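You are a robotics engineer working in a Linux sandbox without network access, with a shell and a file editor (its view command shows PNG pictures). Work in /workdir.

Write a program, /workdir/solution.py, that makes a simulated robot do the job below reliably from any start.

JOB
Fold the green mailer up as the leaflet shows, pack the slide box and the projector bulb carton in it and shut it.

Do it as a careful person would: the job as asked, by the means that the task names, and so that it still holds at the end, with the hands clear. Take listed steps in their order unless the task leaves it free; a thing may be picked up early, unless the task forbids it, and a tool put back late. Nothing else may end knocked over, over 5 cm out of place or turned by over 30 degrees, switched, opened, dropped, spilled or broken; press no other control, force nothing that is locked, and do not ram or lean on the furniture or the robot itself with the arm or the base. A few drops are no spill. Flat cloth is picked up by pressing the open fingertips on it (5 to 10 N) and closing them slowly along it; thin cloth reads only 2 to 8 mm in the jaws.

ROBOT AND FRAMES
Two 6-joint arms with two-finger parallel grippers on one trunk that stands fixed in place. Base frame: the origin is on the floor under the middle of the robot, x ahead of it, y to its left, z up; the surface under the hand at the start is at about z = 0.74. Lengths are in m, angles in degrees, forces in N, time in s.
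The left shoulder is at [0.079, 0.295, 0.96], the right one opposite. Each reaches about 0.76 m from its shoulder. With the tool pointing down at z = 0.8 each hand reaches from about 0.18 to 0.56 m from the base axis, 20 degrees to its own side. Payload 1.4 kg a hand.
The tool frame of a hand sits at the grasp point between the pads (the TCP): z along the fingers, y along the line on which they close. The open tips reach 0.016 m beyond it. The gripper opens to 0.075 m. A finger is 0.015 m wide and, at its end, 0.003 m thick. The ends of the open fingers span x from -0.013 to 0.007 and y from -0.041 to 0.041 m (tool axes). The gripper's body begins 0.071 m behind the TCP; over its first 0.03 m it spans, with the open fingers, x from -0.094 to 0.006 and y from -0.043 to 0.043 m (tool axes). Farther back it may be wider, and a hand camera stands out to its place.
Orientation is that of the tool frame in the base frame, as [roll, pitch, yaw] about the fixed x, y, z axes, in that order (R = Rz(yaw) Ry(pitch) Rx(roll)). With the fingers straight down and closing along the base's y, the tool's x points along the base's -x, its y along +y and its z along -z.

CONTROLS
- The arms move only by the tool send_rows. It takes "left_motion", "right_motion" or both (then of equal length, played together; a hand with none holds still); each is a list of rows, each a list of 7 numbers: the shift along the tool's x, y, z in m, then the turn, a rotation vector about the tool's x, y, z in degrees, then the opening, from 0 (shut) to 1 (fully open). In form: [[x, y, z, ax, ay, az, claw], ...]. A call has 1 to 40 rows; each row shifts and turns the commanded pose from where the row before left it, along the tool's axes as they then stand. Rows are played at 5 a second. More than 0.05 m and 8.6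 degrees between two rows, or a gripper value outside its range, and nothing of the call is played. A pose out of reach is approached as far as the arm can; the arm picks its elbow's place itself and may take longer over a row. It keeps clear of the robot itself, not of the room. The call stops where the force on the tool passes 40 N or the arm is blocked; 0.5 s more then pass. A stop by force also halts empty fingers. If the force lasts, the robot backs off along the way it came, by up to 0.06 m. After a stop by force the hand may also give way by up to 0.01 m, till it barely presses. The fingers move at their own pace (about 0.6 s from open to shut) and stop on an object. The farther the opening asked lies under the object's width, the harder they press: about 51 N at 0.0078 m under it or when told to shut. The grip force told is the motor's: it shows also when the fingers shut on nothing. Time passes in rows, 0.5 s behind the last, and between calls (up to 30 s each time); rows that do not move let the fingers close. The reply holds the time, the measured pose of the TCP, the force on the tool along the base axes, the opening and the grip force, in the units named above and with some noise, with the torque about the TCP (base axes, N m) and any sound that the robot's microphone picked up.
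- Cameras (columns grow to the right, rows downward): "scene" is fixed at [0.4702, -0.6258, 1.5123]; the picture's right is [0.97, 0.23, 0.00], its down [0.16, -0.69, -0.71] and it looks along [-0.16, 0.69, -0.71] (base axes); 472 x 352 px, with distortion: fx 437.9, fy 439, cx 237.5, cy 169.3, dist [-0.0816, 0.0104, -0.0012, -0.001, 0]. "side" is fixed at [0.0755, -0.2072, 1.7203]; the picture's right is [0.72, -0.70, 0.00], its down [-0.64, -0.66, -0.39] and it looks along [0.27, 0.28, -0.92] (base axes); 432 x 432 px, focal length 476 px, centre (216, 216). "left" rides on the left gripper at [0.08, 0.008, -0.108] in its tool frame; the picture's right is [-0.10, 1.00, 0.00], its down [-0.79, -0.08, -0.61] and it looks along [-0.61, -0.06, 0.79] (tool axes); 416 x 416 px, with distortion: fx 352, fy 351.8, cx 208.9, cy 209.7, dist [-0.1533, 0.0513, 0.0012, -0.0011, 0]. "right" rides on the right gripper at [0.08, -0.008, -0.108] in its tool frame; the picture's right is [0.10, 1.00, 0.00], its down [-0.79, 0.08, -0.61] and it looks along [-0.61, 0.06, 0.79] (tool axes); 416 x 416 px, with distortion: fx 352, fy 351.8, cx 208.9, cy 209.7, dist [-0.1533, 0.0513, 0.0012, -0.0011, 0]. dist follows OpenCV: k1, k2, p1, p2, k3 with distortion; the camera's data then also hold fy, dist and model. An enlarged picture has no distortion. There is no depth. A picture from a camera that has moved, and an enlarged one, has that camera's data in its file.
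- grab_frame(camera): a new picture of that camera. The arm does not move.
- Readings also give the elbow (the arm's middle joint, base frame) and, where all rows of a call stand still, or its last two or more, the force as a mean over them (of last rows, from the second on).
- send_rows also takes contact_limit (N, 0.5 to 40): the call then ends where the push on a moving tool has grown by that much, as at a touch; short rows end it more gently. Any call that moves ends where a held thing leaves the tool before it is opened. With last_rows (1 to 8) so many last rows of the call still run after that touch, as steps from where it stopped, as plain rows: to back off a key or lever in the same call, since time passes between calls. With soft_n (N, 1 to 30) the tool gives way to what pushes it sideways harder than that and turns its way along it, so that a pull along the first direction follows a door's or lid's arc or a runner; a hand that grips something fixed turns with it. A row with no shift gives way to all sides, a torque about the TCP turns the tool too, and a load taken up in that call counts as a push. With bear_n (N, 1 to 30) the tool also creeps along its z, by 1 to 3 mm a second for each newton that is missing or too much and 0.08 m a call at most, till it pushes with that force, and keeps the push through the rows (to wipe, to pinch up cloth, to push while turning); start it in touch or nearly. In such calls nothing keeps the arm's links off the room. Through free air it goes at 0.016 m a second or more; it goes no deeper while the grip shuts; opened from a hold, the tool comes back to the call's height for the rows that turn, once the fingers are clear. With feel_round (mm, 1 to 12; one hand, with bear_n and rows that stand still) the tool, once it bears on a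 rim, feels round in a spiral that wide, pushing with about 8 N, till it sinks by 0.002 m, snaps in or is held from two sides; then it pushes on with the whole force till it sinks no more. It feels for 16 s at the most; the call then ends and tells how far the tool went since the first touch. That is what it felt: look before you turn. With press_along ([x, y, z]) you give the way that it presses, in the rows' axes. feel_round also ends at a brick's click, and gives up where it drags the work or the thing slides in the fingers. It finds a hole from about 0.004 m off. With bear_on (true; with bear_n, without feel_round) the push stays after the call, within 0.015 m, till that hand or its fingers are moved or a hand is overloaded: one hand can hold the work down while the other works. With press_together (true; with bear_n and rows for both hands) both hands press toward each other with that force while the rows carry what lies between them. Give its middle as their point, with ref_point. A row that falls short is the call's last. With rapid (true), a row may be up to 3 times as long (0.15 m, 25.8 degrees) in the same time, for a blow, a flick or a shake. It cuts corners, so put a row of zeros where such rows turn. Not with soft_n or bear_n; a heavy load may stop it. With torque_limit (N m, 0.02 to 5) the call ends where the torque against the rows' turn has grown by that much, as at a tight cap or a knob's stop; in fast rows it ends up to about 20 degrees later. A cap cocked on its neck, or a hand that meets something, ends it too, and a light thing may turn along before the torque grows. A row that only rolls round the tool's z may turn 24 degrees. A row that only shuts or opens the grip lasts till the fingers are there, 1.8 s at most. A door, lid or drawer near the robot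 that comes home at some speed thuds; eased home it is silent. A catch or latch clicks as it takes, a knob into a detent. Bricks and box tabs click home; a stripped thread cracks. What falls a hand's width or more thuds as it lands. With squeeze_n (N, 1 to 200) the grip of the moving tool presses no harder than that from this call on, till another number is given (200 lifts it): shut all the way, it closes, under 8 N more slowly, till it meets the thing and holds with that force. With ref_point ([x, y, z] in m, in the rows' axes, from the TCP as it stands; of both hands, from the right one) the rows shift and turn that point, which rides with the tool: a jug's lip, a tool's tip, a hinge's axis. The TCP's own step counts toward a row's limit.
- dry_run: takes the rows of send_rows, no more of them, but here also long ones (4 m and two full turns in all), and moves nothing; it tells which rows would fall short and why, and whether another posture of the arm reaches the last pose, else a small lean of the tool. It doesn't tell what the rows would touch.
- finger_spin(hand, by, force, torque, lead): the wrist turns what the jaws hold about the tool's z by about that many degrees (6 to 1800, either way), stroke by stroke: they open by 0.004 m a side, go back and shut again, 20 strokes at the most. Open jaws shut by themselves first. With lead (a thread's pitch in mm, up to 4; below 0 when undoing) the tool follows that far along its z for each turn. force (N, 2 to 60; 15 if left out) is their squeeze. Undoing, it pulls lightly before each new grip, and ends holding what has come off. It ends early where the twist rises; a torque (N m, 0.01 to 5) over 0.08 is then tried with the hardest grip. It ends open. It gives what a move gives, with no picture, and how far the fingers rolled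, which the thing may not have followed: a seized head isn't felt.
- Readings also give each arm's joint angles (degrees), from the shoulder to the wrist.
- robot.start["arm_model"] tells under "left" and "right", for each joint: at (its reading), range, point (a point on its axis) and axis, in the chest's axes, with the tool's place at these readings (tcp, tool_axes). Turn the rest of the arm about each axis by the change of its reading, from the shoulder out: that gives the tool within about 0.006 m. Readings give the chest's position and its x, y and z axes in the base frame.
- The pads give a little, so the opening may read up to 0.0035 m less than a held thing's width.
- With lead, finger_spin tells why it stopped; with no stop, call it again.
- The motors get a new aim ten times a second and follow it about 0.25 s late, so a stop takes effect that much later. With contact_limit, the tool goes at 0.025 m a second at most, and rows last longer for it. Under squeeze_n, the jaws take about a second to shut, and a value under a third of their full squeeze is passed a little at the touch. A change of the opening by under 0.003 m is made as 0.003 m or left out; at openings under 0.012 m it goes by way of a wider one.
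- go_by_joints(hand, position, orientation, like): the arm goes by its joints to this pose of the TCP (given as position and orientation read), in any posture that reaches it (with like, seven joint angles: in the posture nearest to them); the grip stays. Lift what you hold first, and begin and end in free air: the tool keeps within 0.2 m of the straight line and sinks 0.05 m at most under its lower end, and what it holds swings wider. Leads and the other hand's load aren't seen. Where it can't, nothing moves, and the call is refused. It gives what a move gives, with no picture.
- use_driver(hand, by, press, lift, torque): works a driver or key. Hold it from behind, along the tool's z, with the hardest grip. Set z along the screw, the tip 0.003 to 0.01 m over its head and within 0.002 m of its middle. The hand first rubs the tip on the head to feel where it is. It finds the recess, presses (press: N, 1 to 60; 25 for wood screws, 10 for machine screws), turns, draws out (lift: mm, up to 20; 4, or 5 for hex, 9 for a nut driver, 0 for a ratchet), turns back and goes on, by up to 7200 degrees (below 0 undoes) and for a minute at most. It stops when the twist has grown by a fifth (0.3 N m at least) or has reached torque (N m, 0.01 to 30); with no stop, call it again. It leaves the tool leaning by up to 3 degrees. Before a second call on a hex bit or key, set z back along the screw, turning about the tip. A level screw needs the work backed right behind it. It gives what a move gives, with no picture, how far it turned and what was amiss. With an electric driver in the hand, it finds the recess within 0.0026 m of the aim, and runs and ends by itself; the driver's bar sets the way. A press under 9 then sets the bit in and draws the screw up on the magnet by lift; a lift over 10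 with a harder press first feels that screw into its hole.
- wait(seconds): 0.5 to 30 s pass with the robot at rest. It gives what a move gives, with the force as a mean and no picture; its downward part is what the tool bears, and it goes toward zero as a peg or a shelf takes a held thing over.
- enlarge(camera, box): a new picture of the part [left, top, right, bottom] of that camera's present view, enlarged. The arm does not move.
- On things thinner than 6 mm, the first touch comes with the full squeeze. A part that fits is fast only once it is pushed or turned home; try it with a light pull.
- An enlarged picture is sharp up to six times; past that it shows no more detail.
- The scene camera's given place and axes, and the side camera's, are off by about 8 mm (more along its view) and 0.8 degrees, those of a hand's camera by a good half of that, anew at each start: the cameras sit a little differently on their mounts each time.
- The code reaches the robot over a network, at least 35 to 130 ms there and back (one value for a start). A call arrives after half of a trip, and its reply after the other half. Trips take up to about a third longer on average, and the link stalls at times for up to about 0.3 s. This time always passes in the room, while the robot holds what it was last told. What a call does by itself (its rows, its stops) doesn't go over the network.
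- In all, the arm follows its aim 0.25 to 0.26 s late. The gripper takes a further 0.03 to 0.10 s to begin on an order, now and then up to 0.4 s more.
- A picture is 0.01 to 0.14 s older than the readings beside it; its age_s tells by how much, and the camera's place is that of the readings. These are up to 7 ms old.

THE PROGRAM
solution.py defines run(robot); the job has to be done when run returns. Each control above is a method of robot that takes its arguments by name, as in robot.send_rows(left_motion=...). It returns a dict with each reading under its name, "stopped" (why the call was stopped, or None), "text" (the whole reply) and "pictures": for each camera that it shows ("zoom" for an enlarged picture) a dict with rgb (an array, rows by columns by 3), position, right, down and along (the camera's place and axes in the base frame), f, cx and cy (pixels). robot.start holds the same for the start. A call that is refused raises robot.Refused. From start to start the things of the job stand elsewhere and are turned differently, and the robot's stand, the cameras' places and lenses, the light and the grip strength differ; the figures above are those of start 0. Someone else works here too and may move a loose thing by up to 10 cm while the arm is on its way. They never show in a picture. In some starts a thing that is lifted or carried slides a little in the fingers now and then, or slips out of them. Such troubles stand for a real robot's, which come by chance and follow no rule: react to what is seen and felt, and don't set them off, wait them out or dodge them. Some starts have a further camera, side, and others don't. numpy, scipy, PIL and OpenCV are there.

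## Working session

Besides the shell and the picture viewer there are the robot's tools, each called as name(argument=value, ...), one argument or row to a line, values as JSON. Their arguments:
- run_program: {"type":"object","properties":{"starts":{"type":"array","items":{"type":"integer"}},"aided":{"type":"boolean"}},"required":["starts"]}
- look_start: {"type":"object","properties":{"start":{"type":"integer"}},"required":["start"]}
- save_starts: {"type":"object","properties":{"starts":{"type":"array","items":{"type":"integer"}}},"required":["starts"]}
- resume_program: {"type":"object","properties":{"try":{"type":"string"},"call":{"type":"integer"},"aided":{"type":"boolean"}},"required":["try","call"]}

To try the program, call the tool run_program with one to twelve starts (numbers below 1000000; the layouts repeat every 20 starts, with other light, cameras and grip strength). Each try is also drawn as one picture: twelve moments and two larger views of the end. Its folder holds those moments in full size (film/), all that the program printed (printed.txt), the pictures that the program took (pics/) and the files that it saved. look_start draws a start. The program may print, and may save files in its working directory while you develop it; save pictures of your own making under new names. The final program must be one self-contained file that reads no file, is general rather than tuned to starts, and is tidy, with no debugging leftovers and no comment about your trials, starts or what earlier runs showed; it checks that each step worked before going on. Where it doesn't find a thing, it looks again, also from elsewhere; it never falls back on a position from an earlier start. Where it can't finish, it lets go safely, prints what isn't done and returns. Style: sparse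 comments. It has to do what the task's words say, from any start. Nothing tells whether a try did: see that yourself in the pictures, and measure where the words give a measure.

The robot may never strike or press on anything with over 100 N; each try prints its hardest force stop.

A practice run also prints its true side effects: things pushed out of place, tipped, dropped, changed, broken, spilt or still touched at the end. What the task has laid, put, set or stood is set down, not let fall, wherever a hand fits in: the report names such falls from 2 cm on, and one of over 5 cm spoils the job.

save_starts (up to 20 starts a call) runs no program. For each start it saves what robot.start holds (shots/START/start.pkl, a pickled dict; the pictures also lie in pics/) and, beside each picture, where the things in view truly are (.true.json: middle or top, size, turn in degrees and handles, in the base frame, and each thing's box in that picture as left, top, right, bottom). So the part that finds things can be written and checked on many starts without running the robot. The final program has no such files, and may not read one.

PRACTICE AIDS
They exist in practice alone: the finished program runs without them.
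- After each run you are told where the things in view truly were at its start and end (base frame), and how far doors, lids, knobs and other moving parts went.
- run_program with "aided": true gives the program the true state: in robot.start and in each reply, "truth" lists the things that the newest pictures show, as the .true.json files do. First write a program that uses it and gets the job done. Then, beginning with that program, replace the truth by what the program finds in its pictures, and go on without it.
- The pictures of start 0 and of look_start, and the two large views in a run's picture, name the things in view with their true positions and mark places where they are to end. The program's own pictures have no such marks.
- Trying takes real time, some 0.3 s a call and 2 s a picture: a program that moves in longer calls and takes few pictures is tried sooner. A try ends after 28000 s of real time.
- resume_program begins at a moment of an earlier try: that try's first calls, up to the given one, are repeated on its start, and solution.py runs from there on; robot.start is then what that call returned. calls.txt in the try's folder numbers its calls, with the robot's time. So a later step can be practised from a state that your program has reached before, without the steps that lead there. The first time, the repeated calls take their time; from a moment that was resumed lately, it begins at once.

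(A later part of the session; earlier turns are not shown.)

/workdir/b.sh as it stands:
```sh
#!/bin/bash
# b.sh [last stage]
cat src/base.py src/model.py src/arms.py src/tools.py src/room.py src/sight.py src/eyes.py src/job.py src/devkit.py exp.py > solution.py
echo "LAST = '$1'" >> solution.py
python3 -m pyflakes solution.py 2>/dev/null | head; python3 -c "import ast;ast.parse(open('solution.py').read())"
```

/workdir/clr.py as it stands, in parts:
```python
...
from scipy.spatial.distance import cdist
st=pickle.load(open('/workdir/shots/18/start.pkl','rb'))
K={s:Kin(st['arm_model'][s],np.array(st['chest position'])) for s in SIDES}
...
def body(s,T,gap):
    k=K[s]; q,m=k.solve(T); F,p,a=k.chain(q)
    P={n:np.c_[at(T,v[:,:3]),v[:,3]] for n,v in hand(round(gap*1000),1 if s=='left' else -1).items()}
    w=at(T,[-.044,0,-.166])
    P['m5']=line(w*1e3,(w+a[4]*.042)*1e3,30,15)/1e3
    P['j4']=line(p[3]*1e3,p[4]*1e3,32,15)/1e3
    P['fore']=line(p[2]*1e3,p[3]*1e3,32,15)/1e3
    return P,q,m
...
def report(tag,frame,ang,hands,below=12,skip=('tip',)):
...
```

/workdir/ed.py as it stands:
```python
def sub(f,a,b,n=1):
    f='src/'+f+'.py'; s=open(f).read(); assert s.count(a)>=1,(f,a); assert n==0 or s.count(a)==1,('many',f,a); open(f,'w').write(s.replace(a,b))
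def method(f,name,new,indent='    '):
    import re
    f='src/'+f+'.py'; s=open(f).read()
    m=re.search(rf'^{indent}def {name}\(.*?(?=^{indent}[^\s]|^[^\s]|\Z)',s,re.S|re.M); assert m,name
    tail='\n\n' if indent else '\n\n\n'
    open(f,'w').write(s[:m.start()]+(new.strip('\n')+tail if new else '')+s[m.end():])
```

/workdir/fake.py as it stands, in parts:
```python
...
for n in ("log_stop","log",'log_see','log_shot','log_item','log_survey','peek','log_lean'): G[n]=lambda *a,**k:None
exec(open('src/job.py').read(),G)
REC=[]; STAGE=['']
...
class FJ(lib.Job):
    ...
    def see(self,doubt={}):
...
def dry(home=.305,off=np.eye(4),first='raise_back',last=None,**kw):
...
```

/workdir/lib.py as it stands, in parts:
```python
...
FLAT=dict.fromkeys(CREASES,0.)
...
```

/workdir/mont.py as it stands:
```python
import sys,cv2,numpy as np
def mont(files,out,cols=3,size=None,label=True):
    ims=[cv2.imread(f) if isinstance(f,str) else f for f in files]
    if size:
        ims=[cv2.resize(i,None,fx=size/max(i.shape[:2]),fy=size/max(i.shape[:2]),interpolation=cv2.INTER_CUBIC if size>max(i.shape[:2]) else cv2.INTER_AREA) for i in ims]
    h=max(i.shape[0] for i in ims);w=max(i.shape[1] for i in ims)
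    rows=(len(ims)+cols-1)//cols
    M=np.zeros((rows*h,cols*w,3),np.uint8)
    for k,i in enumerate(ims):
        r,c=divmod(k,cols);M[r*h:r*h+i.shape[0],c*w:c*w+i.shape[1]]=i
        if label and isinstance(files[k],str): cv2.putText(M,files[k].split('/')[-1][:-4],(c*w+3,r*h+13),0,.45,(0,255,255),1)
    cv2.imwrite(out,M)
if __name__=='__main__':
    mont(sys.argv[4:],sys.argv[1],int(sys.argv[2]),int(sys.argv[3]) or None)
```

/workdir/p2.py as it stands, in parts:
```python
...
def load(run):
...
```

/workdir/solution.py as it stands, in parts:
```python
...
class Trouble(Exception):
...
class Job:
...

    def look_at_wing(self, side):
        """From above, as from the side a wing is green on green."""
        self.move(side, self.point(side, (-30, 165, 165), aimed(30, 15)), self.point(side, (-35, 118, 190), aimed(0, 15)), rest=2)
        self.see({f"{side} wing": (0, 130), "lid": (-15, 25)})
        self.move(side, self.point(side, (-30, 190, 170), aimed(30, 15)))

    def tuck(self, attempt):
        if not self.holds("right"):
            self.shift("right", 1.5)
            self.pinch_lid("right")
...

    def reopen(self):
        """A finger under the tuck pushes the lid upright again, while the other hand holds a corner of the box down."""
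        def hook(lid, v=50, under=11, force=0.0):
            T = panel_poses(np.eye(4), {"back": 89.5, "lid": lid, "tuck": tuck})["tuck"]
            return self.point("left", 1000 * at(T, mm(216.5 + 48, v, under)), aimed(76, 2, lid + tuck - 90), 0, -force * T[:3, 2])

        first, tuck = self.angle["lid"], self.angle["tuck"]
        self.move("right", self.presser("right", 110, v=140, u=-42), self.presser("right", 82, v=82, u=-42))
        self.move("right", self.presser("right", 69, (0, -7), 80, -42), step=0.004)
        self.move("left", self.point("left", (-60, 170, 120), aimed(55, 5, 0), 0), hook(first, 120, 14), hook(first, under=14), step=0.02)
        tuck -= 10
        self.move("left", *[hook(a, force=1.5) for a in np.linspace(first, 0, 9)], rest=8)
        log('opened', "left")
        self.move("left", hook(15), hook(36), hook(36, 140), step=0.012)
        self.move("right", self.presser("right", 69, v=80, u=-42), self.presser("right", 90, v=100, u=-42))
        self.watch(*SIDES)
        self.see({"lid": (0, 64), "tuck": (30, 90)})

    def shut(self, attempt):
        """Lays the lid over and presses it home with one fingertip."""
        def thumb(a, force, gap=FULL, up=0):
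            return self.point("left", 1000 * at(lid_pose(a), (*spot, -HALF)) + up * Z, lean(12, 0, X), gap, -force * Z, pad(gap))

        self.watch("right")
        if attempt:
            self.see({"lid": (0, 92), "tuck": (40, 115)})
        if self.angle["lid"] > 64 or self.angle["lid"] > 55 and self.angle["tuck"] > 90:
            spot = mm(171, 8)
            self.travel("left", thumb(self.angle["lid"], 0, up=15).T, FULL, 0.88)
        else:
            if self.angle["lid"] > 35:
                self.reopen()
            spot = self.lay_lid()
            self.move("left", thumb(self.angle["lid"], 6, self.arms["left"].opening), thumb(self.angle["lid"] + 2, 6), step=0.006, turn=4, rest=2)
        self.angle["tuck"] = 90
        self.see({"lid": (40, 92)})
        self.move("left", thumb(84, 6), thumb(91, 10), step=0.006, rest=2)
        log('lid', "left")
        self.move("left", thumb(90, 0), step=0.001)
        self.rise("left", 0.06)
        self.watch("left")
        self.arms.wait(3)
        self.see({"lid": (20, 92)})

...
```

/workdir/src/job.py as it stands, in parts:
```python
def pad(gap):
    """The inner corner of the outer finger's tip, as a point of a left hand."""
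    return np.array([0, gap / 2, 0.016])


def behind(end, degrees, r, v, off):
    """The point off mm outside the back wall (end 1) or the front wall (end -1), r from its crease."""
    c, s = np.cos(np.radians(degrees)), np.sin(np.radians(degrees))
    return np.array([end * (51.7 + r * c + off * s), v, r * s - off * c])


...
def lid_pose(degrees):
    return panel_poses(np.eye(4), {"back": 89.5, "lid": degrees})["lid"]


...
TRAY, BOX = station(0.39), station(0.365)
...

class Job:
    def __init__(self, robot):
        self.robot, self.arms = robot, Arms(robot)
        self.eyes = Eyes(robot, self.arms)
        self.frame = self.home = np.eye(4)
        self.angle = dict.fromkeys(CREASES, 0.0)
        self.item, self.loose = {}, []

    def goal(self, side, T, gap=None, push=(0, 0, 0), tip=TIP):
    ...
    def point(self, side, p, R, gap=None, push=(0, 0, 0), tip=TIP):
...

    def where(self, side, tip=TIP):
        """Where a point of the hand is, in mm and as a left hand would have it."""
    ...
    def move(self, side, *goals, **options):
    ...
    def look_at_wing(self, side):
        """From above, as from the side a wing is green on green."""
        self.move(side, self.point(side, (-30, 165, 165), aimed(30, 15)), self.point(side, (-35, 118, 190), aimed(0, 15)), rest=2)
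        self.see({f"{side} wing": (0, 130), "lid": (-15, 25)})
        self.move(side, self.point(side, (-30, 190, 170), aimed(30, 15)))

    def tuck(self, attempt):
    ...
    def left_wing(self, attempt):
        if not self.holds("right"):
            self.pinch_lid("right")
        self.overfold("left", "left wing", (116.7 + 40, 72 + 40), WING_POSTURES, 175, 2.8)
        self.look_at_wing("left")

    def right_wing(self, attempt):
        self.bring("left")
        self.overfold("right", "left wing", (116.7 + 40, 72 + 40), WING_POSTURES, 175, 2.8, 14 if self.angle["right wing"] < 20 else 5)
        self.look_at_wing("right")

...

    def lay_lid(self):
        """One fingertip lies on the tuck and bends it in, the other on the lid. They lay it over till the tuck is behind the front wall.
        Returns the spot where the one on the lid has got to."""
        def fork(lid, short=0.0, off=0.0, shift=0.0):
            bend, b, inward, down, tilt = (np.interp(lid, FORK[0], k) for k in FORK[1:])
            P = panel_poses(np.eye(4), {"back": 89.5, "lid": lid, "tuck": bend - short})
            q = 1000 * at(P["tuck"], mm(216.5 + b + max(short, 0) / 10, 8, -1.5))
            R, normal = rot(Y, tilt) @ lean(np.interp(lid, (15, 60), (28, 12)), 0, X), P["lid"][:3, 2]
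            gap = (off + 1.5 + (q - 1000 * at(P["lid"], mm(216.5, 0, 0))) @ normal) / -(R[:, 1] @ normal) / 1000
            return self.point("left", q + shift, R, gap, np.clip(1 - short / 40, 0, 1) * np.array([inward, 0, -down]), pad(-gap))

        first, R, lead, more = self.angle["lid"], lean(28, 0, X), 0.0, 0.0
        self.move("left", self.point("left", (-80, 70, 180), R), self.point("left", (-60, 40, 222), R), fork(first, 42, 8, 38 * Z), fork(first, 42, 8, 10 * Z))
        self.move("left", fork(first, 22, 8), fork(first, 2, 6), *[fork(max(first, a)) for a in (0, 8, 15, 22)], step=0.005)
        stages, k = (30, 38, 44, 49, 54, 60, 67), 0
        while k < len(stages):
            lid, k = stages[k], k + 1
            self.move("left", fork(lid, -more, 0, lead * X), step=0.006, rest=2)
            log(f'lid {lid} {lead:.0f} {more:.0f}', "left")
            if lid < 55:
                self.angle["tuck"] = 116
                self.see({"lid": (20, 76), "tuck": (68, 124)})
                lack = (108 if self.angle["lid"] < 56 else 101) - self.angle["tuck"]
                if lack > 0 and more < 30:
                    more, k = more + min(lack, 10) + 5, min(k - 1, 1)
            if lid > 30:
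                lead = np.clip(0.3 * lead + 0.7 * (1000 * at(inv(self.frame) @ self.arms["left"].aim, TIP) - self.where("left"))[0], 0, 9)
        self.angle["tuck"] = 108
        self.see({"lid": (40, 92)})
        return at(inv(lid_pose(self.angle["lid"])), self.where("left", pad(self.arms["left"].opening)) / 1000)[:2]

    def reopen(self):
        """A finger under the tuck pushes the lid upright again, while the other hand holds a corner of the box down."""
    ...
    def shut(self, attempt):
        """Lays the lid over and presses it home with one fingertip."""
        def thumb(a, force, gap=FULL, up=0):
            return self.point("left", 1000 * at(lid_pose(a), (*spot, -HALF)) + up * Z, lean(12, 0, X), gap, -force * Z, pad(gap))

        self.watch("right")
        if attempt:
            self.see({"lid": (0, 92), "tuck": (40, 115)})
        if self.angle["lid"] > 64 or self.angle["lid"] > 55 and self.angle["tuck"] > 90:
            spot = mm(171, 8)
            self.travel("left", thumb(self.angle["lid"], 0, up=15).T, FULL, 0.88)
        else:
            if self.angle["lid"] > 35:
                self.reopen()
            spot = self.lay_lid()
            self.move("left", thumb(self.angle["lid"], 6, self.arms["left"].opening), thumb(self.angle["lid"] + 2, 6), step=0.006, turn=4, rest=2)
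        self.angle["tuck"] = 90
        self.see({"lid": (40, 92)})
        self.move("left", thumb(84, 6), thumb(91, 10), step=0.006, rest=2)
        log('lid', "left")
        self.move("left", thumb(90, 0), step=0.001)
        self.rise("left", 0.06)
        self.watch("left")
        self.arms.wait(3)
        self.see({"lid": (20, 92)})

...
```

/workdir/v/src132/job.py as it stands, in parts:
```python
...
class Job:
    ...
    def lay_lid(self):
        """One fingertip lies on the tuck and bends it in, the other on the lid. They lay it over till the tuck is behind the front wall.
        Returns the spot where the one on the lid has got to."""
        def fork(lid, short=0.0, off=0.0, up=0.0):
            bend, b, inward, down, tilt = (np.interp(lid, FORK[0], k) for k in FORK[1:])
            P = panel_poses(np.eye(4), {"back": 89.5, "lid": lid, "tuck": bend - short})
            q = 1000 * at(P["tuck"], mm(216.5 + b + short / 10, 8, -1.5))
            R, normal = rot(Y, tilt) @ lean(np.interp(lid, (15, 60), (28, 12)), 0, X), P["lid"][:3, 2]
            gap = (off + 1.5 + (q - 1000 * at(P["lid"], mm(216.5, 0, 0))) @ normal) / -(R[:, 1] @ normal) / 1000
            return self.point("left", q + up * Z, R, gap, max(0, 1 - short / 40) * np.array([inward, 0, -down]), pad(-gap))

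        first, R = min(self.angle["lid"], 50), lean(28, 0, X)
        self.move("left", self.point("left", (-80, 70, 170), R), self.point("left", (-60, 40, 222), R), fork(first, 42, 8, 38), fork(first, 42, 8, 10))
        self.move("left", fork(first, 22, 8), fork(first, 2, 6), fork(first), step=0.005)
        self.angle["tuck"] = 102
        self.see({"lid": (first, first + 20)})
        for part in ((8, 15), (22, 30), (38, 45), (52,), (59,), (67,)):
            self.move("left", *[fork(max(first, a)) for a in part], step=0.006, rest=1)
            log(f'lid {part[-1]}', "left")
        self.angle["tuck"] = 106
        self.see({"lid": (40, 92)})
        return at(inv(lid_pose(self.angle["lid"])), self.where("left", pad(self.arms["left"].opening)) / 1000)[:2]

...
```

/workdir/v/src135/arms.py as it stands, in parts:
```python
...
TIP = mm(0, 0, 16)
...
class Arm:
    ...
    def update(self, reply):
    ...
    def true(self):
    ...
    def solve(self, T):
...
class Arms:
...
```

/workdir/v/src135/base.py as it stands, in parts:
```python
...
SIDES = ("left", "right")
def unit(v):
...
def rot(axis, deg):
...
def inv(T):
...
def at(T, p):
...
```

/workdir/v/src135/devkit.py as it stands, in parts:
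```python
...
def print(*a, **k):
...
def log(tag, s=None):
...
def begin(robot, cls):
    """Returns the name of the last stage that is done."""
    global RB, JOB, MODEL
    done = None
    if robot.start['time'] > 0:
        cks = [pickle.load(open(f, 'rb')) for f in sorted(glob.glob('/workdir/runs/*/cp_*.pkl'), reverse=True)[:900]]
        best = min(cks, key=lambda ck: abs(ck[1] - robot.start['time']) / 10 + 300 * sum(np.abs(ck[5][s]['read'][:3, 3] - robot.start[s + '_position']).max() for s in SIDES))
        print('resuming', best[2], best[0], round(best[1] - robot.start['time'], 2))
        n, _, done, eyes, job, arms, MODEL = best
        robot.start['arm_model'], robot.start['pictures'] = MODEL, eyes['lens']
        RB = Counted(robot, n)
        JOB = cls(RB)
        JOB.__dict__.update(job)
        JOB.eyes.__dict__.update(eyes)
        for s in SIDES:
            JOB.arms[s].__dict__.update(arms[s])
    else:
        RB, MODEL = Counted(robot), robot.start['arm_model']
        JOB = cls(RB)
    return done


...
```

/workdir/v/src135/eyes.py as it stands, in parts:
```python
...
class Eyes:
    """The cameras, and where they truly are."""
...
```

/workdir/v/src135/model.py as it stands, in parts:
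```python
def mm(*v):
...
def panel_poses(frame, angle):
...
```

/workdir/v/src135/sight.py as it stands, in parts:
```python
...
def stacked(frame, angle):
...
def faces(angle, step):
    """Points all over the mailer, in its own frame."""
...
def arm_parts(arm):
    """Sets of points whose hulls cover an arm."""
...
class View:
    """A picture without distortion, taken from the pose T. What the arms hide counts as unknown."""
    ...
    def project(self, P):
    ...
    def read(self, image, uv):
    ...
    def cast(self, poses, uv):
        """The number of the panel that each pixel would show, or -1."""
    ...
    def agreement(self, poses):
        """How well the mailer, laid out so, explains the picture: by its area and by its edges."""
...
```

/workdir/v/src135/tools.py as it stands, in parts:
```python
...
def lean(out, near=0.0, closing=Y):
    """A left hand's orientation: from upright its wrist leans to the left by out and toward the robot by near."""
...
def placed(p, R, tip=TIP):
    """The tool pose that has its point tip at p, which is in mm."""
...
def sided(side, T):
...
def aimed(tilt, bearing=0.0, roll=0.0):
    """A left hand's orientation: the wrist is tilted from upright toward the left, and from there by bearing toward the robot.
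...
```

```bash
cd /workdir; cat > /tmp/e1.py <<'E'
from ed import *
import re
s=open('src/job.py').read()
s=re.sub(r"# By the lid's angle: the tuck's bend.*?\]\)\.T\n","",s,flags=re.S)
open('src/job.py','w').write(s)
sub('job','(116.7 + 40, 72 + 40)','(116.7 + 50, 72 + 38)',0)
sub('job',', 14 if self.angle["right wing"] < 20 else 5)',', 10 if self.angle["right wing"] < 20 else 3)')
method('job','lay_lid','''    def lay_lid(self):
        """Two fingertips grip the lid and the tuck across their crease, which keeps the tuck bent in. They turn with the lid
        till the tuck is behind the front wall. Returns the spot where the one on the lid has got to."""
        def fork(lid, bend, inward=3.2, off=0.0, up=0.0):
            P = panel_poses(np.eye(4), {"back": 89.5, "lid": lid, "tuck": bend})
            along, _, normal = P["lid"][:3, :3].T
            q = 1000 * at(P["tuck"], mm(216.5 + np.interp(bend, (60, 105), (37, 33)), 8, -1.5))
            R, arm = rot(Y, 26 - lid - 0.55 * max(0, bend - 116)) @ lean(38, 0, X), unit((q - (51.7, 0, 65)) * (1, 0, 1))
            gap = (off + 1.5 + (q - 1000 * at(P["lid"], mm(216.5, 0, 0))) @ normal) / -(R[:, 1] @ normal) / 1000
            force = 0.05 * np.clip(lid - first, 0, 0.45 * lid + 3) * np.cross(arm, Y) - inward * arm
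            return self.point("left", q + up * along, R, gap, force, pad(-gap) + mm(5, 0, 0))

        first, R, bend = self.angle["lid"], lean(38, 0, X), 118
        self.move("left", self.point("left", (-80, 70, 180), R), self.point("left", (-60, 40, 222), R), fork(first, 60, 0, 8, 38), fork(first, 60, 0, 8, 10))
        self.move("left", fork(first, 82, 2.5, 8), fork(first + 2, 104, 5, 6), fork(first + 5, 110, 5.5, 3), step=0.005, rest=2)
        log('engaged', "left")
        for lid in np.linspace(first + 8, 45, 3):
            for _ in range(3):
                self.move("left", fork(lid, bend), step=0.006, turn=3, rest=3)
                log(f'lid {lid:.0f} {bend:.0f}', "left")
                self.angle["tuck"] = 116
                self.see({"lid": (-10, 70), "tuck": (68, 124)})
                if self.angle["tuck"] > 112 or bend > 135:
                    break
                bend += 7
        self.move("left", *[fork(lid, bend) for lid in (52, 58, 65)], step=0.006, turn=3, rest=2)
        log('laid', "left")
        self.angle["tuck"] = 108
        self.see({"lid": (40, 92), "tuck": (60, 110)})
        return at(inv(lid_pose(self.angle["lid"])), self.where("left", pad(self.arms["left"].opening)) / 1000)[:2]
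''')
E
python3 - <<'E'
import sys; sys.path.insert(0,'/workdir'); exec(open('/tmp/e1.py').read())
E
sed -i 's/v=112/v=115/' fake.py
cat > g16.py <<'E'
import fake,clr,numpy as np
from lib import *
R=fake.dry(.305)
r=[x for x in R if x[0]=='close']
for x in r[::4]:
    T=inv(x[4])@x[2]; print((at(T,TIP)*1000).round(),f'gap {x[3]*1000:.1f} spare {x[6]:.0f} lean {x[7]:.0f}', end=' ; ')
    P=np.vstack(list(clr.body(x[1],x[2],x[3])[0].values())); d=np.maximum(np.array([-1,-1,.80])-P[:,:3],P[:,:3]-[.16,1,.89]); print(f'plate {1000*(np.linalg.norm(np.maximum(d,0),axis=1)-P[:,3]).min():.0f}')
E
python3 g16.py | sed -n 3,28p; cat > exp.py <<'E'
E
./b.sh
```

```text
[ -17. -206.  138.] gap 48.2 spare 40 lean 0 ; plate 132
[ -11. -213.  124.] gap 69.6 spare 40 lean 0 ; plate 140
[-80.  70. 180.] gap 20.0 spare 50 lean 0 ; plate 116
[ -7.  22. 219.] gap 32.6 spare 25 lean 0 ; plate 192
[ 44.   4. 183.] gap 45.9 spare 5 lean 0 ; plate 226
[ 42.   4. 164.] gap 48.7 spare 8 lean 0 ; plate 223
[ 36.   4. 150.] gap 42.1 spare 19 lean 0 ; plate 218
[ 26.   4. 142.] gap 34.4 spare 35 lean 0 ; plate 210
[ 12.   4. 136.] gap 34.4 spare 52 lean 0 ; plate 185
[ -0.   4. 127.] gap 34.4 spare 62 lean 0 ; plate 158
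[-11.   4. 117.] gap 34.4 spare 49 lean 0 ; plate 131
[-19.   4. 106.] gap 34.4 spare 38 lean 0 ; plate 102
[-26.   4.  92.] gap 34.4 spare 29 lean 0 ; plate 67
[-29.   5.  86.] gap 34.4 spare 38 lean 0 ; plate 77
[-32.   5.  84.] gap 34.4 spare 55 lean 0 ; plate 101
[-34.   4.  82.] gap 34.4 spare 50 lean 0 ; plate 123
[-50.   4.  80.] gap 64.9 spare 46 lean 0 ; plate 96
[-57.   4.  66.] gap 75.0 spare 49 lean 0 ; plate 84
[-57.   4.  67.] gap 75.0 spare 49 lean 0 ; plate 84
[-45.  57. 125.] gap 75.0 spare 43 lean 0 ; plate 108
[-22. 162. 122.] gap 75.0 spare 44 lean 0 ; plate 127
[ -10. -215.  145.] gap 75.0 spare 34 lean 0 ; plate 146
[ -35. -283.  169.] gap 75.0 spare 24 lean 0 ; plate 130
[ -60. -352.  194.] gap 75.0 spare 16 lean 0 ; plate 114
[ -85. -420.  219.] gap 75.0 spare 9 lean 0 ; plate 106
```

resume_program(
  try="135_start49",
  call=424,
  aided=true,
)

```text
start 49: the program ran to its end; ended at 827 s after 102 calls; force stops 0; side effects: none; picture: runs/137_start49/film.png
truly, at the start (base frame, m): green mailer middle [0.37, 0.002, 0.741], turned -107.0 degrees; slide box middle [0.516, 0.308, 0.749], turned -102.0 degrees; green mailer inside top [0.374, 0.001, 0.743], turned -107.0 degrees; projector bulb carton middle [0.555, -0.176, 0.749], turned -148.0 degrees; knurled panel nut middle [0.31, -0.409, 0.755], turned -90.0 degrees; worn impeller middle [0.32, 0.66, 0.753], turned -90.0 degrees; knurled panel nut middle [0.31, -0.351, 0.755], turned -90.0 degrees; cartridge fuse middle [0.371, -0.38, 0.761], turned -90.0 degrees; cartridge fuse middle [0.419, -0.38, 0.761], turned -90.0 degrees; scrap tray middle [0.5, 0.615, 0.754], turned -90.0 degrees; fuse parts board middle [0.4, -0.38, 0.752], turned -90.0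 degrees; panel cover middle [0.308, -0.63, 0.751], turned -90.0 degrees; main plug middle [0.49, -0.38, 0.772], turned -90.0 degrees; green mailer right inner wall middle [0.314, -0.176, 0.741], turned to -0.0 degrees (shut 90.0, open 0.0); fuse panel middle [0.475, -0.63, 0.763], turned -90.0 degrees; green mailer right wall top middle [0.324, -0.143, 0.741], turned to -0.0 degrees (shut 90.0, open 0.0)
truly, at the end (base frame, m): green mailer middle [0.383, 0.005, 0.741], turned -85.0 degrees; slide box middle [0.388, 0.007, 0.752], turned 95.0 degrees; green mailer inside top [0.387, 0.006, 0.743], turned -85.0 degrees; projector bulb carton middle [0.387, 0.006, 0.771], turned -86.0 degrees; knurled panel nut middle [0.31, -0.409, 0.755], turned -90.0 degrees; knurled panel nut middle [0.31, -0.351, 0.755], turned -90.0 degrees; cartridge fuse middle [0.371, -0.38, 0.761], turned -90.0 degrees; cartridge fuse middle [0.419, -0.38, 0.761], turned -90.0 degrees; fuse parts board middle [0.4, -0.38, 0.752], turned -90.0 degrees; main plug middle [0.49, -0.38, 0.772], turned -90.0 degrees; panel cover middle [0.308, -0.63, 0.751], turned -90.0 degrees; fuse panel middle [0.475, -0.63, 0.763], turned -90.0 degrees; scrap tray middle [0.5, 0.615, 0.754], turned -90.0 degrees; green mailer left wall top middle [0.376, 0.085, 0.807], turned to 80.4 degrees (shut 90.0, open 0.0); green mailer right wall top middle [0.39, -0.075, 0.807], turned to 83.3 degrees (shut 90.0, open 0.0); green mailer left outer wall middle [0.376, 0.088, 0.774], turned to 89.6 degrees (shut 90.0, open 0.0)
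truly, parts that move: green mailer right inner wall turns from 90 (shut) to 0 (open) degrees: -0 at the start, -0 to 96.5 on the way, 96 at the end; green mailer right wall top turns from 90 (shut) to 0 (open) degrees: -0 at the start, -0 to 83.3 on the way, 83.3 at the end; green mailer right lid wing turns from 90 (shut) to 0 (open) degrees: -0.7 at the start, -0.7 to 172 on the way, 101 at the end; green mailer right front ear turns from 90 (shut) to 0 (open) degrees: 89.8 at the start, 89.4 to 89.8 on the way, 89.5 at the end; green mailer right outer wall turns from 90 (shut) to 0 (open) degrees: 89.6 at the start, 89.6 to 89.6 on the way, 89.6 at the end; green mailer left lid wing turns from 90 (shut) to 0 (open) degrees: -1 at the start, -1 to 172 on the way, 97.2 at the end; green mailer right back ear turns from 90 (shut) to 0 (open) degrees: 89.6 at the start, 89.4 to 89.6 on the way, 89.5 at the end; green mailer left wall top turns from 90 (shut) to 0 (open) degrees: 80.5 at the start, 80.4 to 80.5 on the way, 80.4 at the end
```

```bash
cd /workdir; cut -c1-150 runs/137_start49/log.txt | sed -n '7,$p'; python3 sv.py $(grep -a 'look_at_wing\|lay_lid' runs/137_start49/log.txt | awk '{printf "runs/137_start49/see_%03d.pkl ", substr($1,2)}' | cut -d' ' -f2-5) right left
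```

```text
 @440 tuck [378 1] 2   tu=60 Lin=93/99
over 31 l [37 107 115] e [-3 -1 1] g0.0 
over 82 l [16 82 115] e [-2 -2 1] g0.0 
over 134 l [22 49 115] e [2 0 0] g0.0 
over 175 l [44 35 115] e [-1 1 -3] g0.0 
 @451 look_at_wing [380 3] 2   li=-0 Lwi=98
pinched l [-52 48 44] e [-1 -1 0] g2.8 
 @461 pinch_front [379 1] 2   
 @466 bring [366 0] 1   
over 31 r [29 -107 112] e [-5 3 -3] g0.0 
over 82 r [10 -82 111] e [0 1 -1] g0.0 
over 134 r [22 -49 115] e [4 -2 -0] g0.0 
over 175 r [44 -35 115] e [6 -2 2] g0.0 
 @477 look_at_wing [367 1] 0   li=-2 Rwi=76/96
over 31 r [35 -107 114] e [-11 4 -3] g0.0 
over 82 r [14 -82 114] e [-6 5 2] g0.0 
over 134 r [22 -49 115] e [5 1 3] g0.0 
over 175 r [44 -35 115] e [5 -2 1] g0.0 
 @489 look_at_wing [368 1] 0   li=-2 Rwi=102
== lid_flaps 493 t=780
engaged l [37 4 149] e [6 2 -1] g39.3 
lid 6 118 l [32 4 145] e [2 1 3] g33.8 
 @500 lay_lid [366 3] -0   li=9 tu=114
lid 25 118 l [6 4 133] e [8 -1 8] g33.6 
 @504 lay_lid [366 5] -0   li=17 tu=114
lid 45 118 l [-14 4 114] e [11 -4 10] g33.8 
 @508 lay_lid [374 2] 0   li=39/36 tu=113
laid l [-27 4 88] e [10 -2 11] g33.8 
 @512 lay_lid [384 -4] 1   li=58 tu=110/114 Rin=93?
 @516 shut [382 -1] 5 E[9 -5 1] s0.5 li=69/60 tu=90/106
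lid l [-66 8 66] e [1 1 -2] g75.0 
 @524 shut [370 2] 5   li=90? tu=90? Rin=93/96
== close 526 t=827
```

View /workdir/v/a.png

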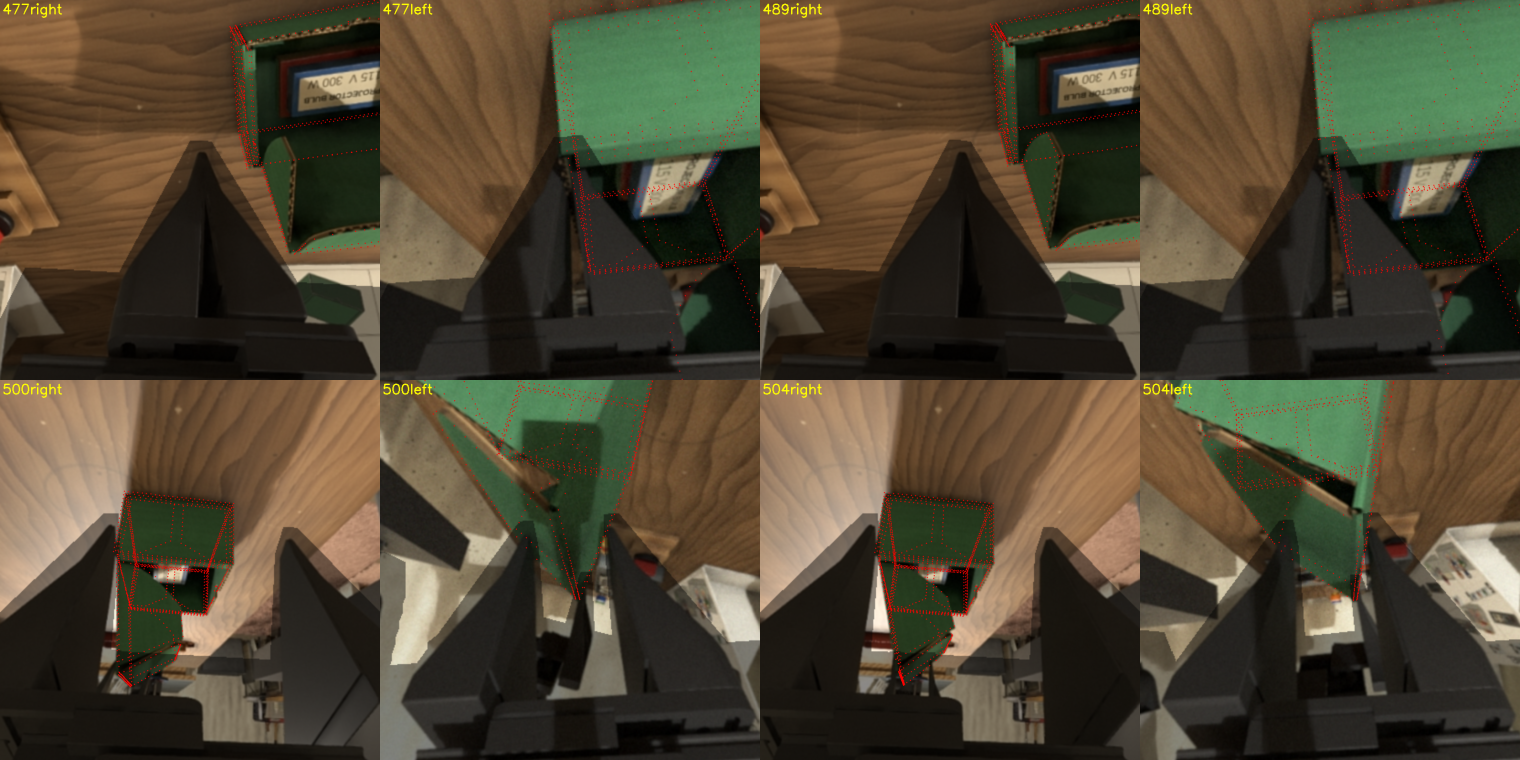

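```bash
cd /workdir; cat > /tmp/e1.py <<'E'
from ed import *
sub('job','''self.point(side, (-35, 118, 190), aimed(0, 15)), rest=2)''','''self.point(side, (-40, 115, 200), aimed(0, 15)), self.point(side, (-40, 80, 200), aimed(0, 15)), rest=2)''')
sub('job','''        self.move(side, self.point(side, (-30, 190, 170), aimed(30, 15)))
''','''        self.move(side, self.point(side, (-40, 115, 200), aimed(0, 15)), self.point(side, (-30, 190, 170), aimed(30, 15)))
''')
sub('job','''def fork(lid, bend, inward=3.2, off=0.0, up=0.0):''','''def fork(lid, bend, force=5.5, off=0.0, up=0.0):''')
sub('job','''            R, arm = rot(Y, 26 - lid - 0.55 * max(0, bend - 116)) @ lean(38, 0, X), unit((q - (51.7, 0, 65)) * (1, 0, 1))
''','''            R = rot(Y, 26 - lid - 0.55 * max(0, bend - 116)) @ lean(38, 0, X)
''')
sub('job','''            force = 0.05 * np.clip(lid - first, 0, 0.45 * lid + 3) * np.cross(arm, Y) - inward * arm
            return self.point("left", q + up * along, R, gap, force, pad(-gap) + mm(5, 0, 0))''','''            return self.point("left", q + up * along, R, gap, force * np.array([0.1, 0, -1]), pad(-gap) + mm(5, 0, 0))''')
sub('job','''        self.angle["tuck"] = 90
        self.see({"lid": (40, 92)})
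        self.move("left", thumb(84, 6), thumb(91, 10), step=0.006, rest=2)
''','''        self.see({"lid": (40, 92)})
        self.move("left", thumb(84, 6), thumb(91, 10), step=0.006, rest=2)
        self.angle["tuck"] = 90
''')
sub('job','''        self.angle["tuck"] = 108
        self.see({"lid": (40, 92), "tuck": (60, 110)})''','''        self.angle["tuck"] = 106
        self.see({"lid": (40, 92), "tuck": (58, 106)})''')
E
python3 - <<'E'
import sys; sys.path.insert(0,'/workdir'); exec(open('/tmp/e1.py').read())
E
python3 fake.py | tail -8 | head -7; ./b.sh
```

```text
0.27 lid_flaps 347 spare 2 lean 3 plate 67
0.27 close 105 spare 2 lean 3 plate 60
2145
0.305 raise_back 191 spare 7 lean 0 plate 61
0.305 front_wall 175 spare 6 lean 0 plate 18
0.305 lid_flaps 347 spare 2 lean 3 plate 67
0.305 close 105 spare 2 lean 3 plate 60
```

resume_program(
  try="135_start49",
  call=424,
  aided=true,
)

```text
start 49: the program ran to its end; ended at 806 s after 90 calls; force stops 0; side effects: none; picture: runs/138_start49/film.png
truly, at the start (base frame, m): green mailer middle [0.37, 0.002, 0.741], turned -107.0 degrees; slide box middle [0.516, 0.308, 0.749], turned -102.0 degrees; green mailer inside top [0.374, 0.001, 0.743], turned -107.0 degrees; projector bulb carton middle [0.555, -0.176, 0.749], turned -148.0 degrees; knurled panel nut middle [0.31, -0.409, 0.755], turned -90.0 degrees; worn impeller middle [0.32, 0.66, 0.753], turned -90.0 degrees; knurled panel nut middle [0.31, -0.351, 0.755], turned -90.0 degrees; cartridge fuse middle [0.371, -0.38, 0.761], turned -90.0 degrees; cartridge fuse middle [0.419, -0.38, 0.761], turned -90.0 degrees; scrap tray middle [0.5, 0.615, 0.754], turned -90.0 degrees; fuse parts board middle [0.4, -0.38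, 0.752], turned -90.0 degrees; panel cover middle [0.308, -0.63, 0.751], turned -90.0 degrees; main plug middle [0.49, -0.38, 0.772], turned -90.0 degrees; green mailer right inner wall middle [0.314, -0.176, 0.741], turned to -0.0 degrees (shut 90.0, open 0.0); fuse panel middle [0.475, -0.63, 0.763], turned -90.0 degrees; green mailer right wall top middle [0.324, -0.143, 0.741], turned to -0.0 degrees (shut 90.0, open 0.0)
truly, at the end (base frame, m): green mailer middle [0.374, 0.021, 0.741], turned -87.0 degrees; slide box middle [0.378, 0.023, 0.752], turned 93.0 degrees; green mailer inside top [0.378, 0.022, 0.743], turned -87.0 degrees; projector bulb carton middle [0.377, 0.021, 0.771], turned -88.0 degrees; knurled panel nut middle [0.31, -0.409, 0.755], turned -90.0 degrees; knurled panel nut middle [0.31, -0.351, 0.755], turned -90.0 degrees; cartridge fuse middle [0.371, -0.38, 0.761], turned -90.0 degrees; cartridge fuse middle [0.419, -0.38, 0.761], turned -90.0 degrees; fuse parts board middle [0.4, -0.38, 0.752], turned -90.0 degrees; main plug middle [0.49, -0.38, 0.772], turned -90.0 degrees; panel cover middle [0.308, -0.63, 0.751], turned -90.0 degrees; fuse panel middle [0.475, -0.63, 0.763], turned -90.0 degrees; scrap tray middle [0.5, 0.615, 0.754], turned -90.0 degrees; green mailer left wall top middle [0.371, 0.101, 0.807], turned to 80.4 degrees (shut 90.0, open 0.0); green mailer left outer wall middle [0.371, 0.105, 0.774], turned to 89.6 degrees (shut 90.0, open 0.0); green mailer left lid wing middle [0.373, 0.09, 0.781], turned to 97.2 degrees (shut 90.0, open 0.0)
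truly, parts that move: green mailer right inner wall turns from 90 (shut) to 0 (open) degrees: -0 at the start, -0 to 96.5 on the way, 96.1 at the end; green mailer right wall top turns from 90 (shut) to 0 (open) degrees: -0 at the start, -0 to 83.3 on the way, 83.3 at the end; green mailer right lid wing turns from 90 (shut) to 0 (open) degrees: -0.7 at the start, -0.7 to 170.9 on the way, 96.3 at the end; green mailer right front ear turns from 90 (shut) to 0 (open) degrees: 89.8 at the start, 89.4 to 89.8 on the way, 89.5 at the end; green mailer right outer wall turns from 90 (shut) to 0 (open) degrees: 89.6 at the start, 89.6 to 89.6 on the way, 89.6 at the end; green mailer left lid wing turns from 90 (shut) to 0 (open) degrees: -1 at the start, -1 to 172 on the way, 97.2 at the end; green mailer right back ear turns from 90 (shut) to 0 (open) degrees: 89.6 at the start, 89.4 to 89.6 on the way, 89.5 at the end; green mailer left wall top turns from 90 (shut) to 0 (open) degrees: 80.5 at the start, 80.4 to 80.5 on the way, 80.4 at the end
```

```bash
cd /workdir; cut -c1-150 runs/138_start49/log.txt | sed -n '12,$p'; cat > t_wing.py <<'E'
from lib import *
import re
for d in sys.argv[1:]:
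  for n in [int(m) for m in re.findall(r'@(\d+) look_at_wing',open(d+'/log.txt').read())]:
    A,before,doubt,frame,angle,truth,G=pickle.load(open(f'{d}/see_{n:03d}.pkl','rb'))
    c=[k for k in doubt if 'wing' in k][0]
    for a in A:
        if a[0]!=c.split()[0]: continue
        v=View(*a); sc=np.array([v.agreement(stacked(frame,{**angle,c:x})) for x in range(52,124,4)])
        print(d[-7:],n,c,a[0],round(angle[c]),(sc-sc.max()).round().astype(int))
E
python3 t_wing.py runs/137_start49 runs/138_start49
```

```text
 @451 look_at_wing [379 3] 2   li=-0 Lwi=99
pinched l [-52 48 44] e [-1 0 -1] g2.8 
 @461 pinch_front [378 1] 2   
 @466 bring [366 -0] 1   
over 31 r [29 -107 112] e [-4 3 -3] g0.0 
over 82 r [10 -82 111] e [1 1 -1] g0.0 
over 134 r [22 -49 115] e [6 -2 -0] g0.0 
over 175 r [44 -35 115] e [7 -4 1] g0.0 
 @477 look_at_wing [368 -0] 1   li=-2 Rwi=99
== lid_flaps 481 t=760
engaged l [37 4 149] e [-0 3 -5] g39.3 
lid 6 118 l [32 4 145] e [-3 3 -1] g33.8 
 @488 lay_lid [367 3] -0   li=12 tu=115
lid 25 118 l [6 4 133] e [-6 1 -6] g33.8 
 @492 lay_lid [366 4] 0   li=32 tu=117
lid 45 118 l [-14 4 114] e [-5 3 -7] g34.0 
 @496 lay_lid [365 7] 1   li=53 tu=124/114
laid l [-27 4 88] e [-4 7 -9] g33.4 
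 @500 lay_lid [368 15] 1   li=76 tu=100/106
 @504 shut [363 23] 2 E[-1 4 0]  li=84 tu=100/94
lid l [-62 2 66] e [-0 1 -2] g74.7 
 @512 shut [361 21] 2   li=90? tu=90?
== close 514 t=806
start49 451 left wing left 98 [-119 -111  -96  -77  -45  -33  -28  -34  -24  -23  -18    0   -3  -16  -19  -21  -22  -23]
start49 477 right wing right 76 [-115 -111  -99  -77  -45  -26    0   -4  -26  -32  -33  -22   -9  -20  -25  -27  -27  -26]
start49 489 right wing right 102 [-125 -113  -93  -69  -33  -22   -2   -6  -21  -25  -26  -25  -12    0  -11  -17  -19  -20]
start49 451 left wing left 99 [-10  -9  -8  -6  -6  -6  -6  -6  -6  -6  -8  -4   0 -11 -11 -11 -11 -12]
start49 477 right wing right 99 [-11 -10  -8  -8  -8  -8  -8  -8  -8  -8  -8  -9   0 -10 -13 -13 -14 -14]
```

```bash
cd /workdir; python3 sv.py runs/138_start49/see_451.pkl left; cp v/a.png v/b.png; python3 sv.py runs/138_start49/see_477.pkl right; python3 -c "
import cv2,numpy as np
cv2.imwrite('v/a.png',np.hstack([cv2.imread('v/b.png'),cv2.imread('v/a.png')]))"
```

```text
(no output)
```

View /workdir/v/a.png

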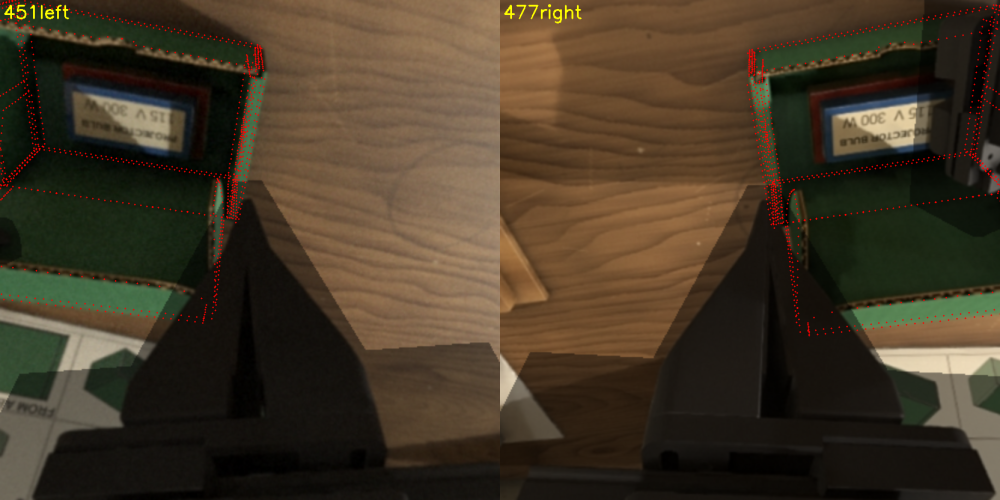

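```bash
cd /workdir; cat > g17.py <<'E'
from lib import *
import clr, itertools
exec(open('src/job.py').read().split('class Job')[0])
st=pickle.load(open('shots/18/start.pkl','rb'))
class RB: start=st
arms=Arms(RB); eyes=Eyes(RB,arms); a=arms['right']; mount=eyes.mount['right']; lens=st['pictures']['right']
A=dict(FLAT,back=90,front=89.5,tuck=60)
for sd in SIDES: A.update({sd+' outer':90,sd+' top':86,sd+' inner':94,sd+' front ear':90,sd+' back ear':90,sd+' wing':98})
a.opening=0.
v=View('right',lens,a.true()@mount,arm_parts(a)[:6])
uv=np.mgrid[2:416:3,2:416:3].reshape(2,-1).T.astype(float); free=v.read(v.free,uv)>.9; uv=uv[free]
pts=at(BOX,faces(A,.02)); res=[]
L=BOX@placed(behind(-1,89,44,48,0),lean(24,0,X))
for u,vv,z,b,n in itertools.product((-50,-35,-20),(85,95,105,115),(200,220),(15,25,35),(0,8,16)):
    T=BOX@sided('right',placed((u,vv,z),rot(Z,b)@lean(0,n)))
    sp=a.solve(T)[1]
    if sp<10: continue
    v.T=T@mount; base=v.cast(stacked(BOX,A),uv)>=0
    if v.read(v.free,v.project(pts[None])).mean()<.4: continue
    cnt=[((v.cast(stacked(BOX,{**A,'right wing':x}),uv)>=0)&~base).sum() for x in (40,60,76,84)]
    res.append((min(cnt[0]/8,cnt[1]/6,cnt[2]/3,cnt[3]),cnt,(u,vv,z,b,n),round(sp),T))
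res.sort(key=lambda r:-r[0])
for r in res[:10]: clr.report(str(r[1:4]),BOX,A,{'right':(r[4],0),'left':(L,.003)},below=0)
E
python3 g17.py | cut -c1-200
```

```text
([np.int64(532), np.int64(420), np.int64(241), np.int64(130)], (-20, 85, 200, 25, 16), 22) | r q[38, 16, 91, 66, 104, 62] sp22  | l q[41, 22, 122, 20, 72, -47] sp53 finger/front:-0 | LR j4/rail:68
([np.int64(528), np.int64(403), np.int64(244), np.int64(144)], (-50, 95, 200, 35, 16), 20) | r q[40, 10, 97, 68, 105, 75] sp20  | l q[41, 22, 122, 20, 72, -47] sp53 finger/front:-0 | LR j4/rail:80
([np.int64(500), np.int64(412), np.int64(264), np.int64(161)], (-35, 85, 200, 35, 16), 19) | r q[40, 14, 92, 69, 105, 74] sp19  | l q[41, 22, 122, 20, 72, -47] sp53 finger/front:-0 | LR j4/rail:68
([np.int64(488), np.int64(376), np.int64(217), np.int64(112)], (-20, 95, 200, 35, 8), 17) | r q[33, 18, 88, 71, 97, 68] sp17  | l q[41, 22, 122, 20, 72, -47] sp53 finger/front:-0 | LR j4/rail:86
([np.int64(481), np.int64(396), np.int64(245), np.int64(153)], (-50, 85, 200, 35, 16), 19) | r q[41, 12, 95, 69, 106, 76] sp19  | l q[41, 22, 122, 20, 72, -47] sp53 finger/front:-0 | LR j4/rail:70
([np.int64(474), np.int64(363), np.int64(200), np.int64(102)], (-20, 85, 220, 25, 16), 17) | r q[38, 16, 86, 71, 104, 62] sp17  | l q[41, 22, 122, 20, 72, -47] sp53 finger/front:-0 | LR j4/rail:77
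([np.int64(471), np.int64(363), np.int64(207), np.int64(109)], (-35, 95, 200, 35, 8), 17) | r q[34, 15, 91, 71, 97, 69] sp17  | l q[41, 22, 122, 20, 72, -47] sp53 finger/front:-0 | LR j4/rail:84
([np.int64(479), np.int64(352), np.int64(173), np.int64(71)], (-35, 95, 200, 25, 16), 23) | r q[38, 12, 96, 65, 104, 62] sp23  | l q[41, 22, 122, 20, 72, -47] sp53 finger/front:-0 | LR j4/rail:78
([np.int64(459), np.int64(344), np.int64(196), np.int64(102)], (-50, 95, 200, 35, 8), 18) | r q[36, 13, 95, 70, 98, 71] sp18  | l q[41, 22, 122, 20, 72, -47] sp53 finger/front:-0 | LR j4/rail:85
([np.int64(458), np.int64(351), np.int64(208), np.int64(120)], (-50, 95, 220, 35, 16), 15) | r q[40, 10, 93, 73, 105, 75] sp15  | l q[41, 22, 122, 20, 72, -47] sp53 finger/front:-0 | LR j4/rail:88
```

```bash
cd /workdir; cat > /tmp/e1.py <<'E'
from ed import *
method('job','look_at_wing','''    def look_at_wing(self, side):
        """From above and in line with it, as from the side a wing is green on green."""
        R = rot(Z, 30) @ lean(0, 14)
        way = [self.point(side, (-30, 175, 170), aimed(30, 15)), self.point(side, (-38, 125, 200), R)]
        self.move(side, *way, self.point(side, (-35, 92, 200), R), rest=2)
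        self.angle[f"{side} wing"] = 97
        self.see({f"{side} wing": (0, 130), "lid": (-15, 25)})
        self.move(side, *way[::-1])
''')
sub('job','''def fork(lid, bend, force=5.5, off=0.0, up=0.0):''','''def fork(lid, bend, force=4.8, off=0.0, up=0.0):''')
sub('job','''            R = rot(Y, 26 - lid - 0.55 * max(0, bend - 116)) @ lean(38, 0, X)
''','''            R = rot(Y, min(26 - lid - 0.53 * (bend - 116), 25 - 0.4 * lid)) @ lean(38, 0, X)
            if first > 20:
                force, off = force * np.interp(lid - first, (5, 25), (0.45, 1)), off * (up > 0)
''')
sub('job','''fork(first + 2, 104, 5, 6), fork(first + 5, 110, 5.5, 3)''','''fork(first + 2, 104, 4.8, 6), fork(first + 5, 110, 5, 3)''')
sub('job','''np.linspace(first + 8, 45, 3)''','''np.linspace(min(first + 8, 45), 45, 3)''')
sub('job','''            spot = self.lay_lid()
''','''            spot = self.lay_lid()
            if self.angle["tuck"] < 88:
                raise Trouble("the tuck has missed the box")
''')
sub('job','''            if self.angle["lid"] > 35:
''','''            if self.angle["lid"] > 30:
''')
sub('job','''self.see({"lid": (0, 92), "tuck": (40, 115)})''','''self.see({"lid": (0, 92), "tuck": (40, 106)})''')
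E
python3 - <<'E'
import sys; sys.path.insert(0,'/workdir'); exec(open('/tmp/e1.py').read())
E
python3 fake.py | tail -6 | head -5
cat > exp.py <<'E'


import inspect, textwrap
_lay = Job.lay_lid
def _ll(self):
    if self.__dict__.get('spoilt'):
        return _lay(self)
    self.spoilt = True
    s = open(__file__).read() if '__file__' in globals() else open('/workdir/solution.py').read()
    s = s[s.index('    def lay_lid'):s.index('    def reopen')]
    s = textwrap.dedent(s).replace('lean(38, 0, X), 118', 'lean(38, 0, X), 85').replace('> 112 or', '> 12 or').replace('104, 4.8', '85, 4.8').replace('110, 5,', '85, 5,')
    exec(s, globals())
    return lay_lid(self)
Job.lay_lid = _ll
E
./b.sh
```

```text
2154
0.305 raise_back 191 spare 7 lean 0 plate 61
0.305 front_wall 175 spare 6 lean 0 plate 18
0.305 lid_flaps 355 spare 2 lean 3 plate 67
0.305 close 106 spare 3 lean 3 plate 60
```

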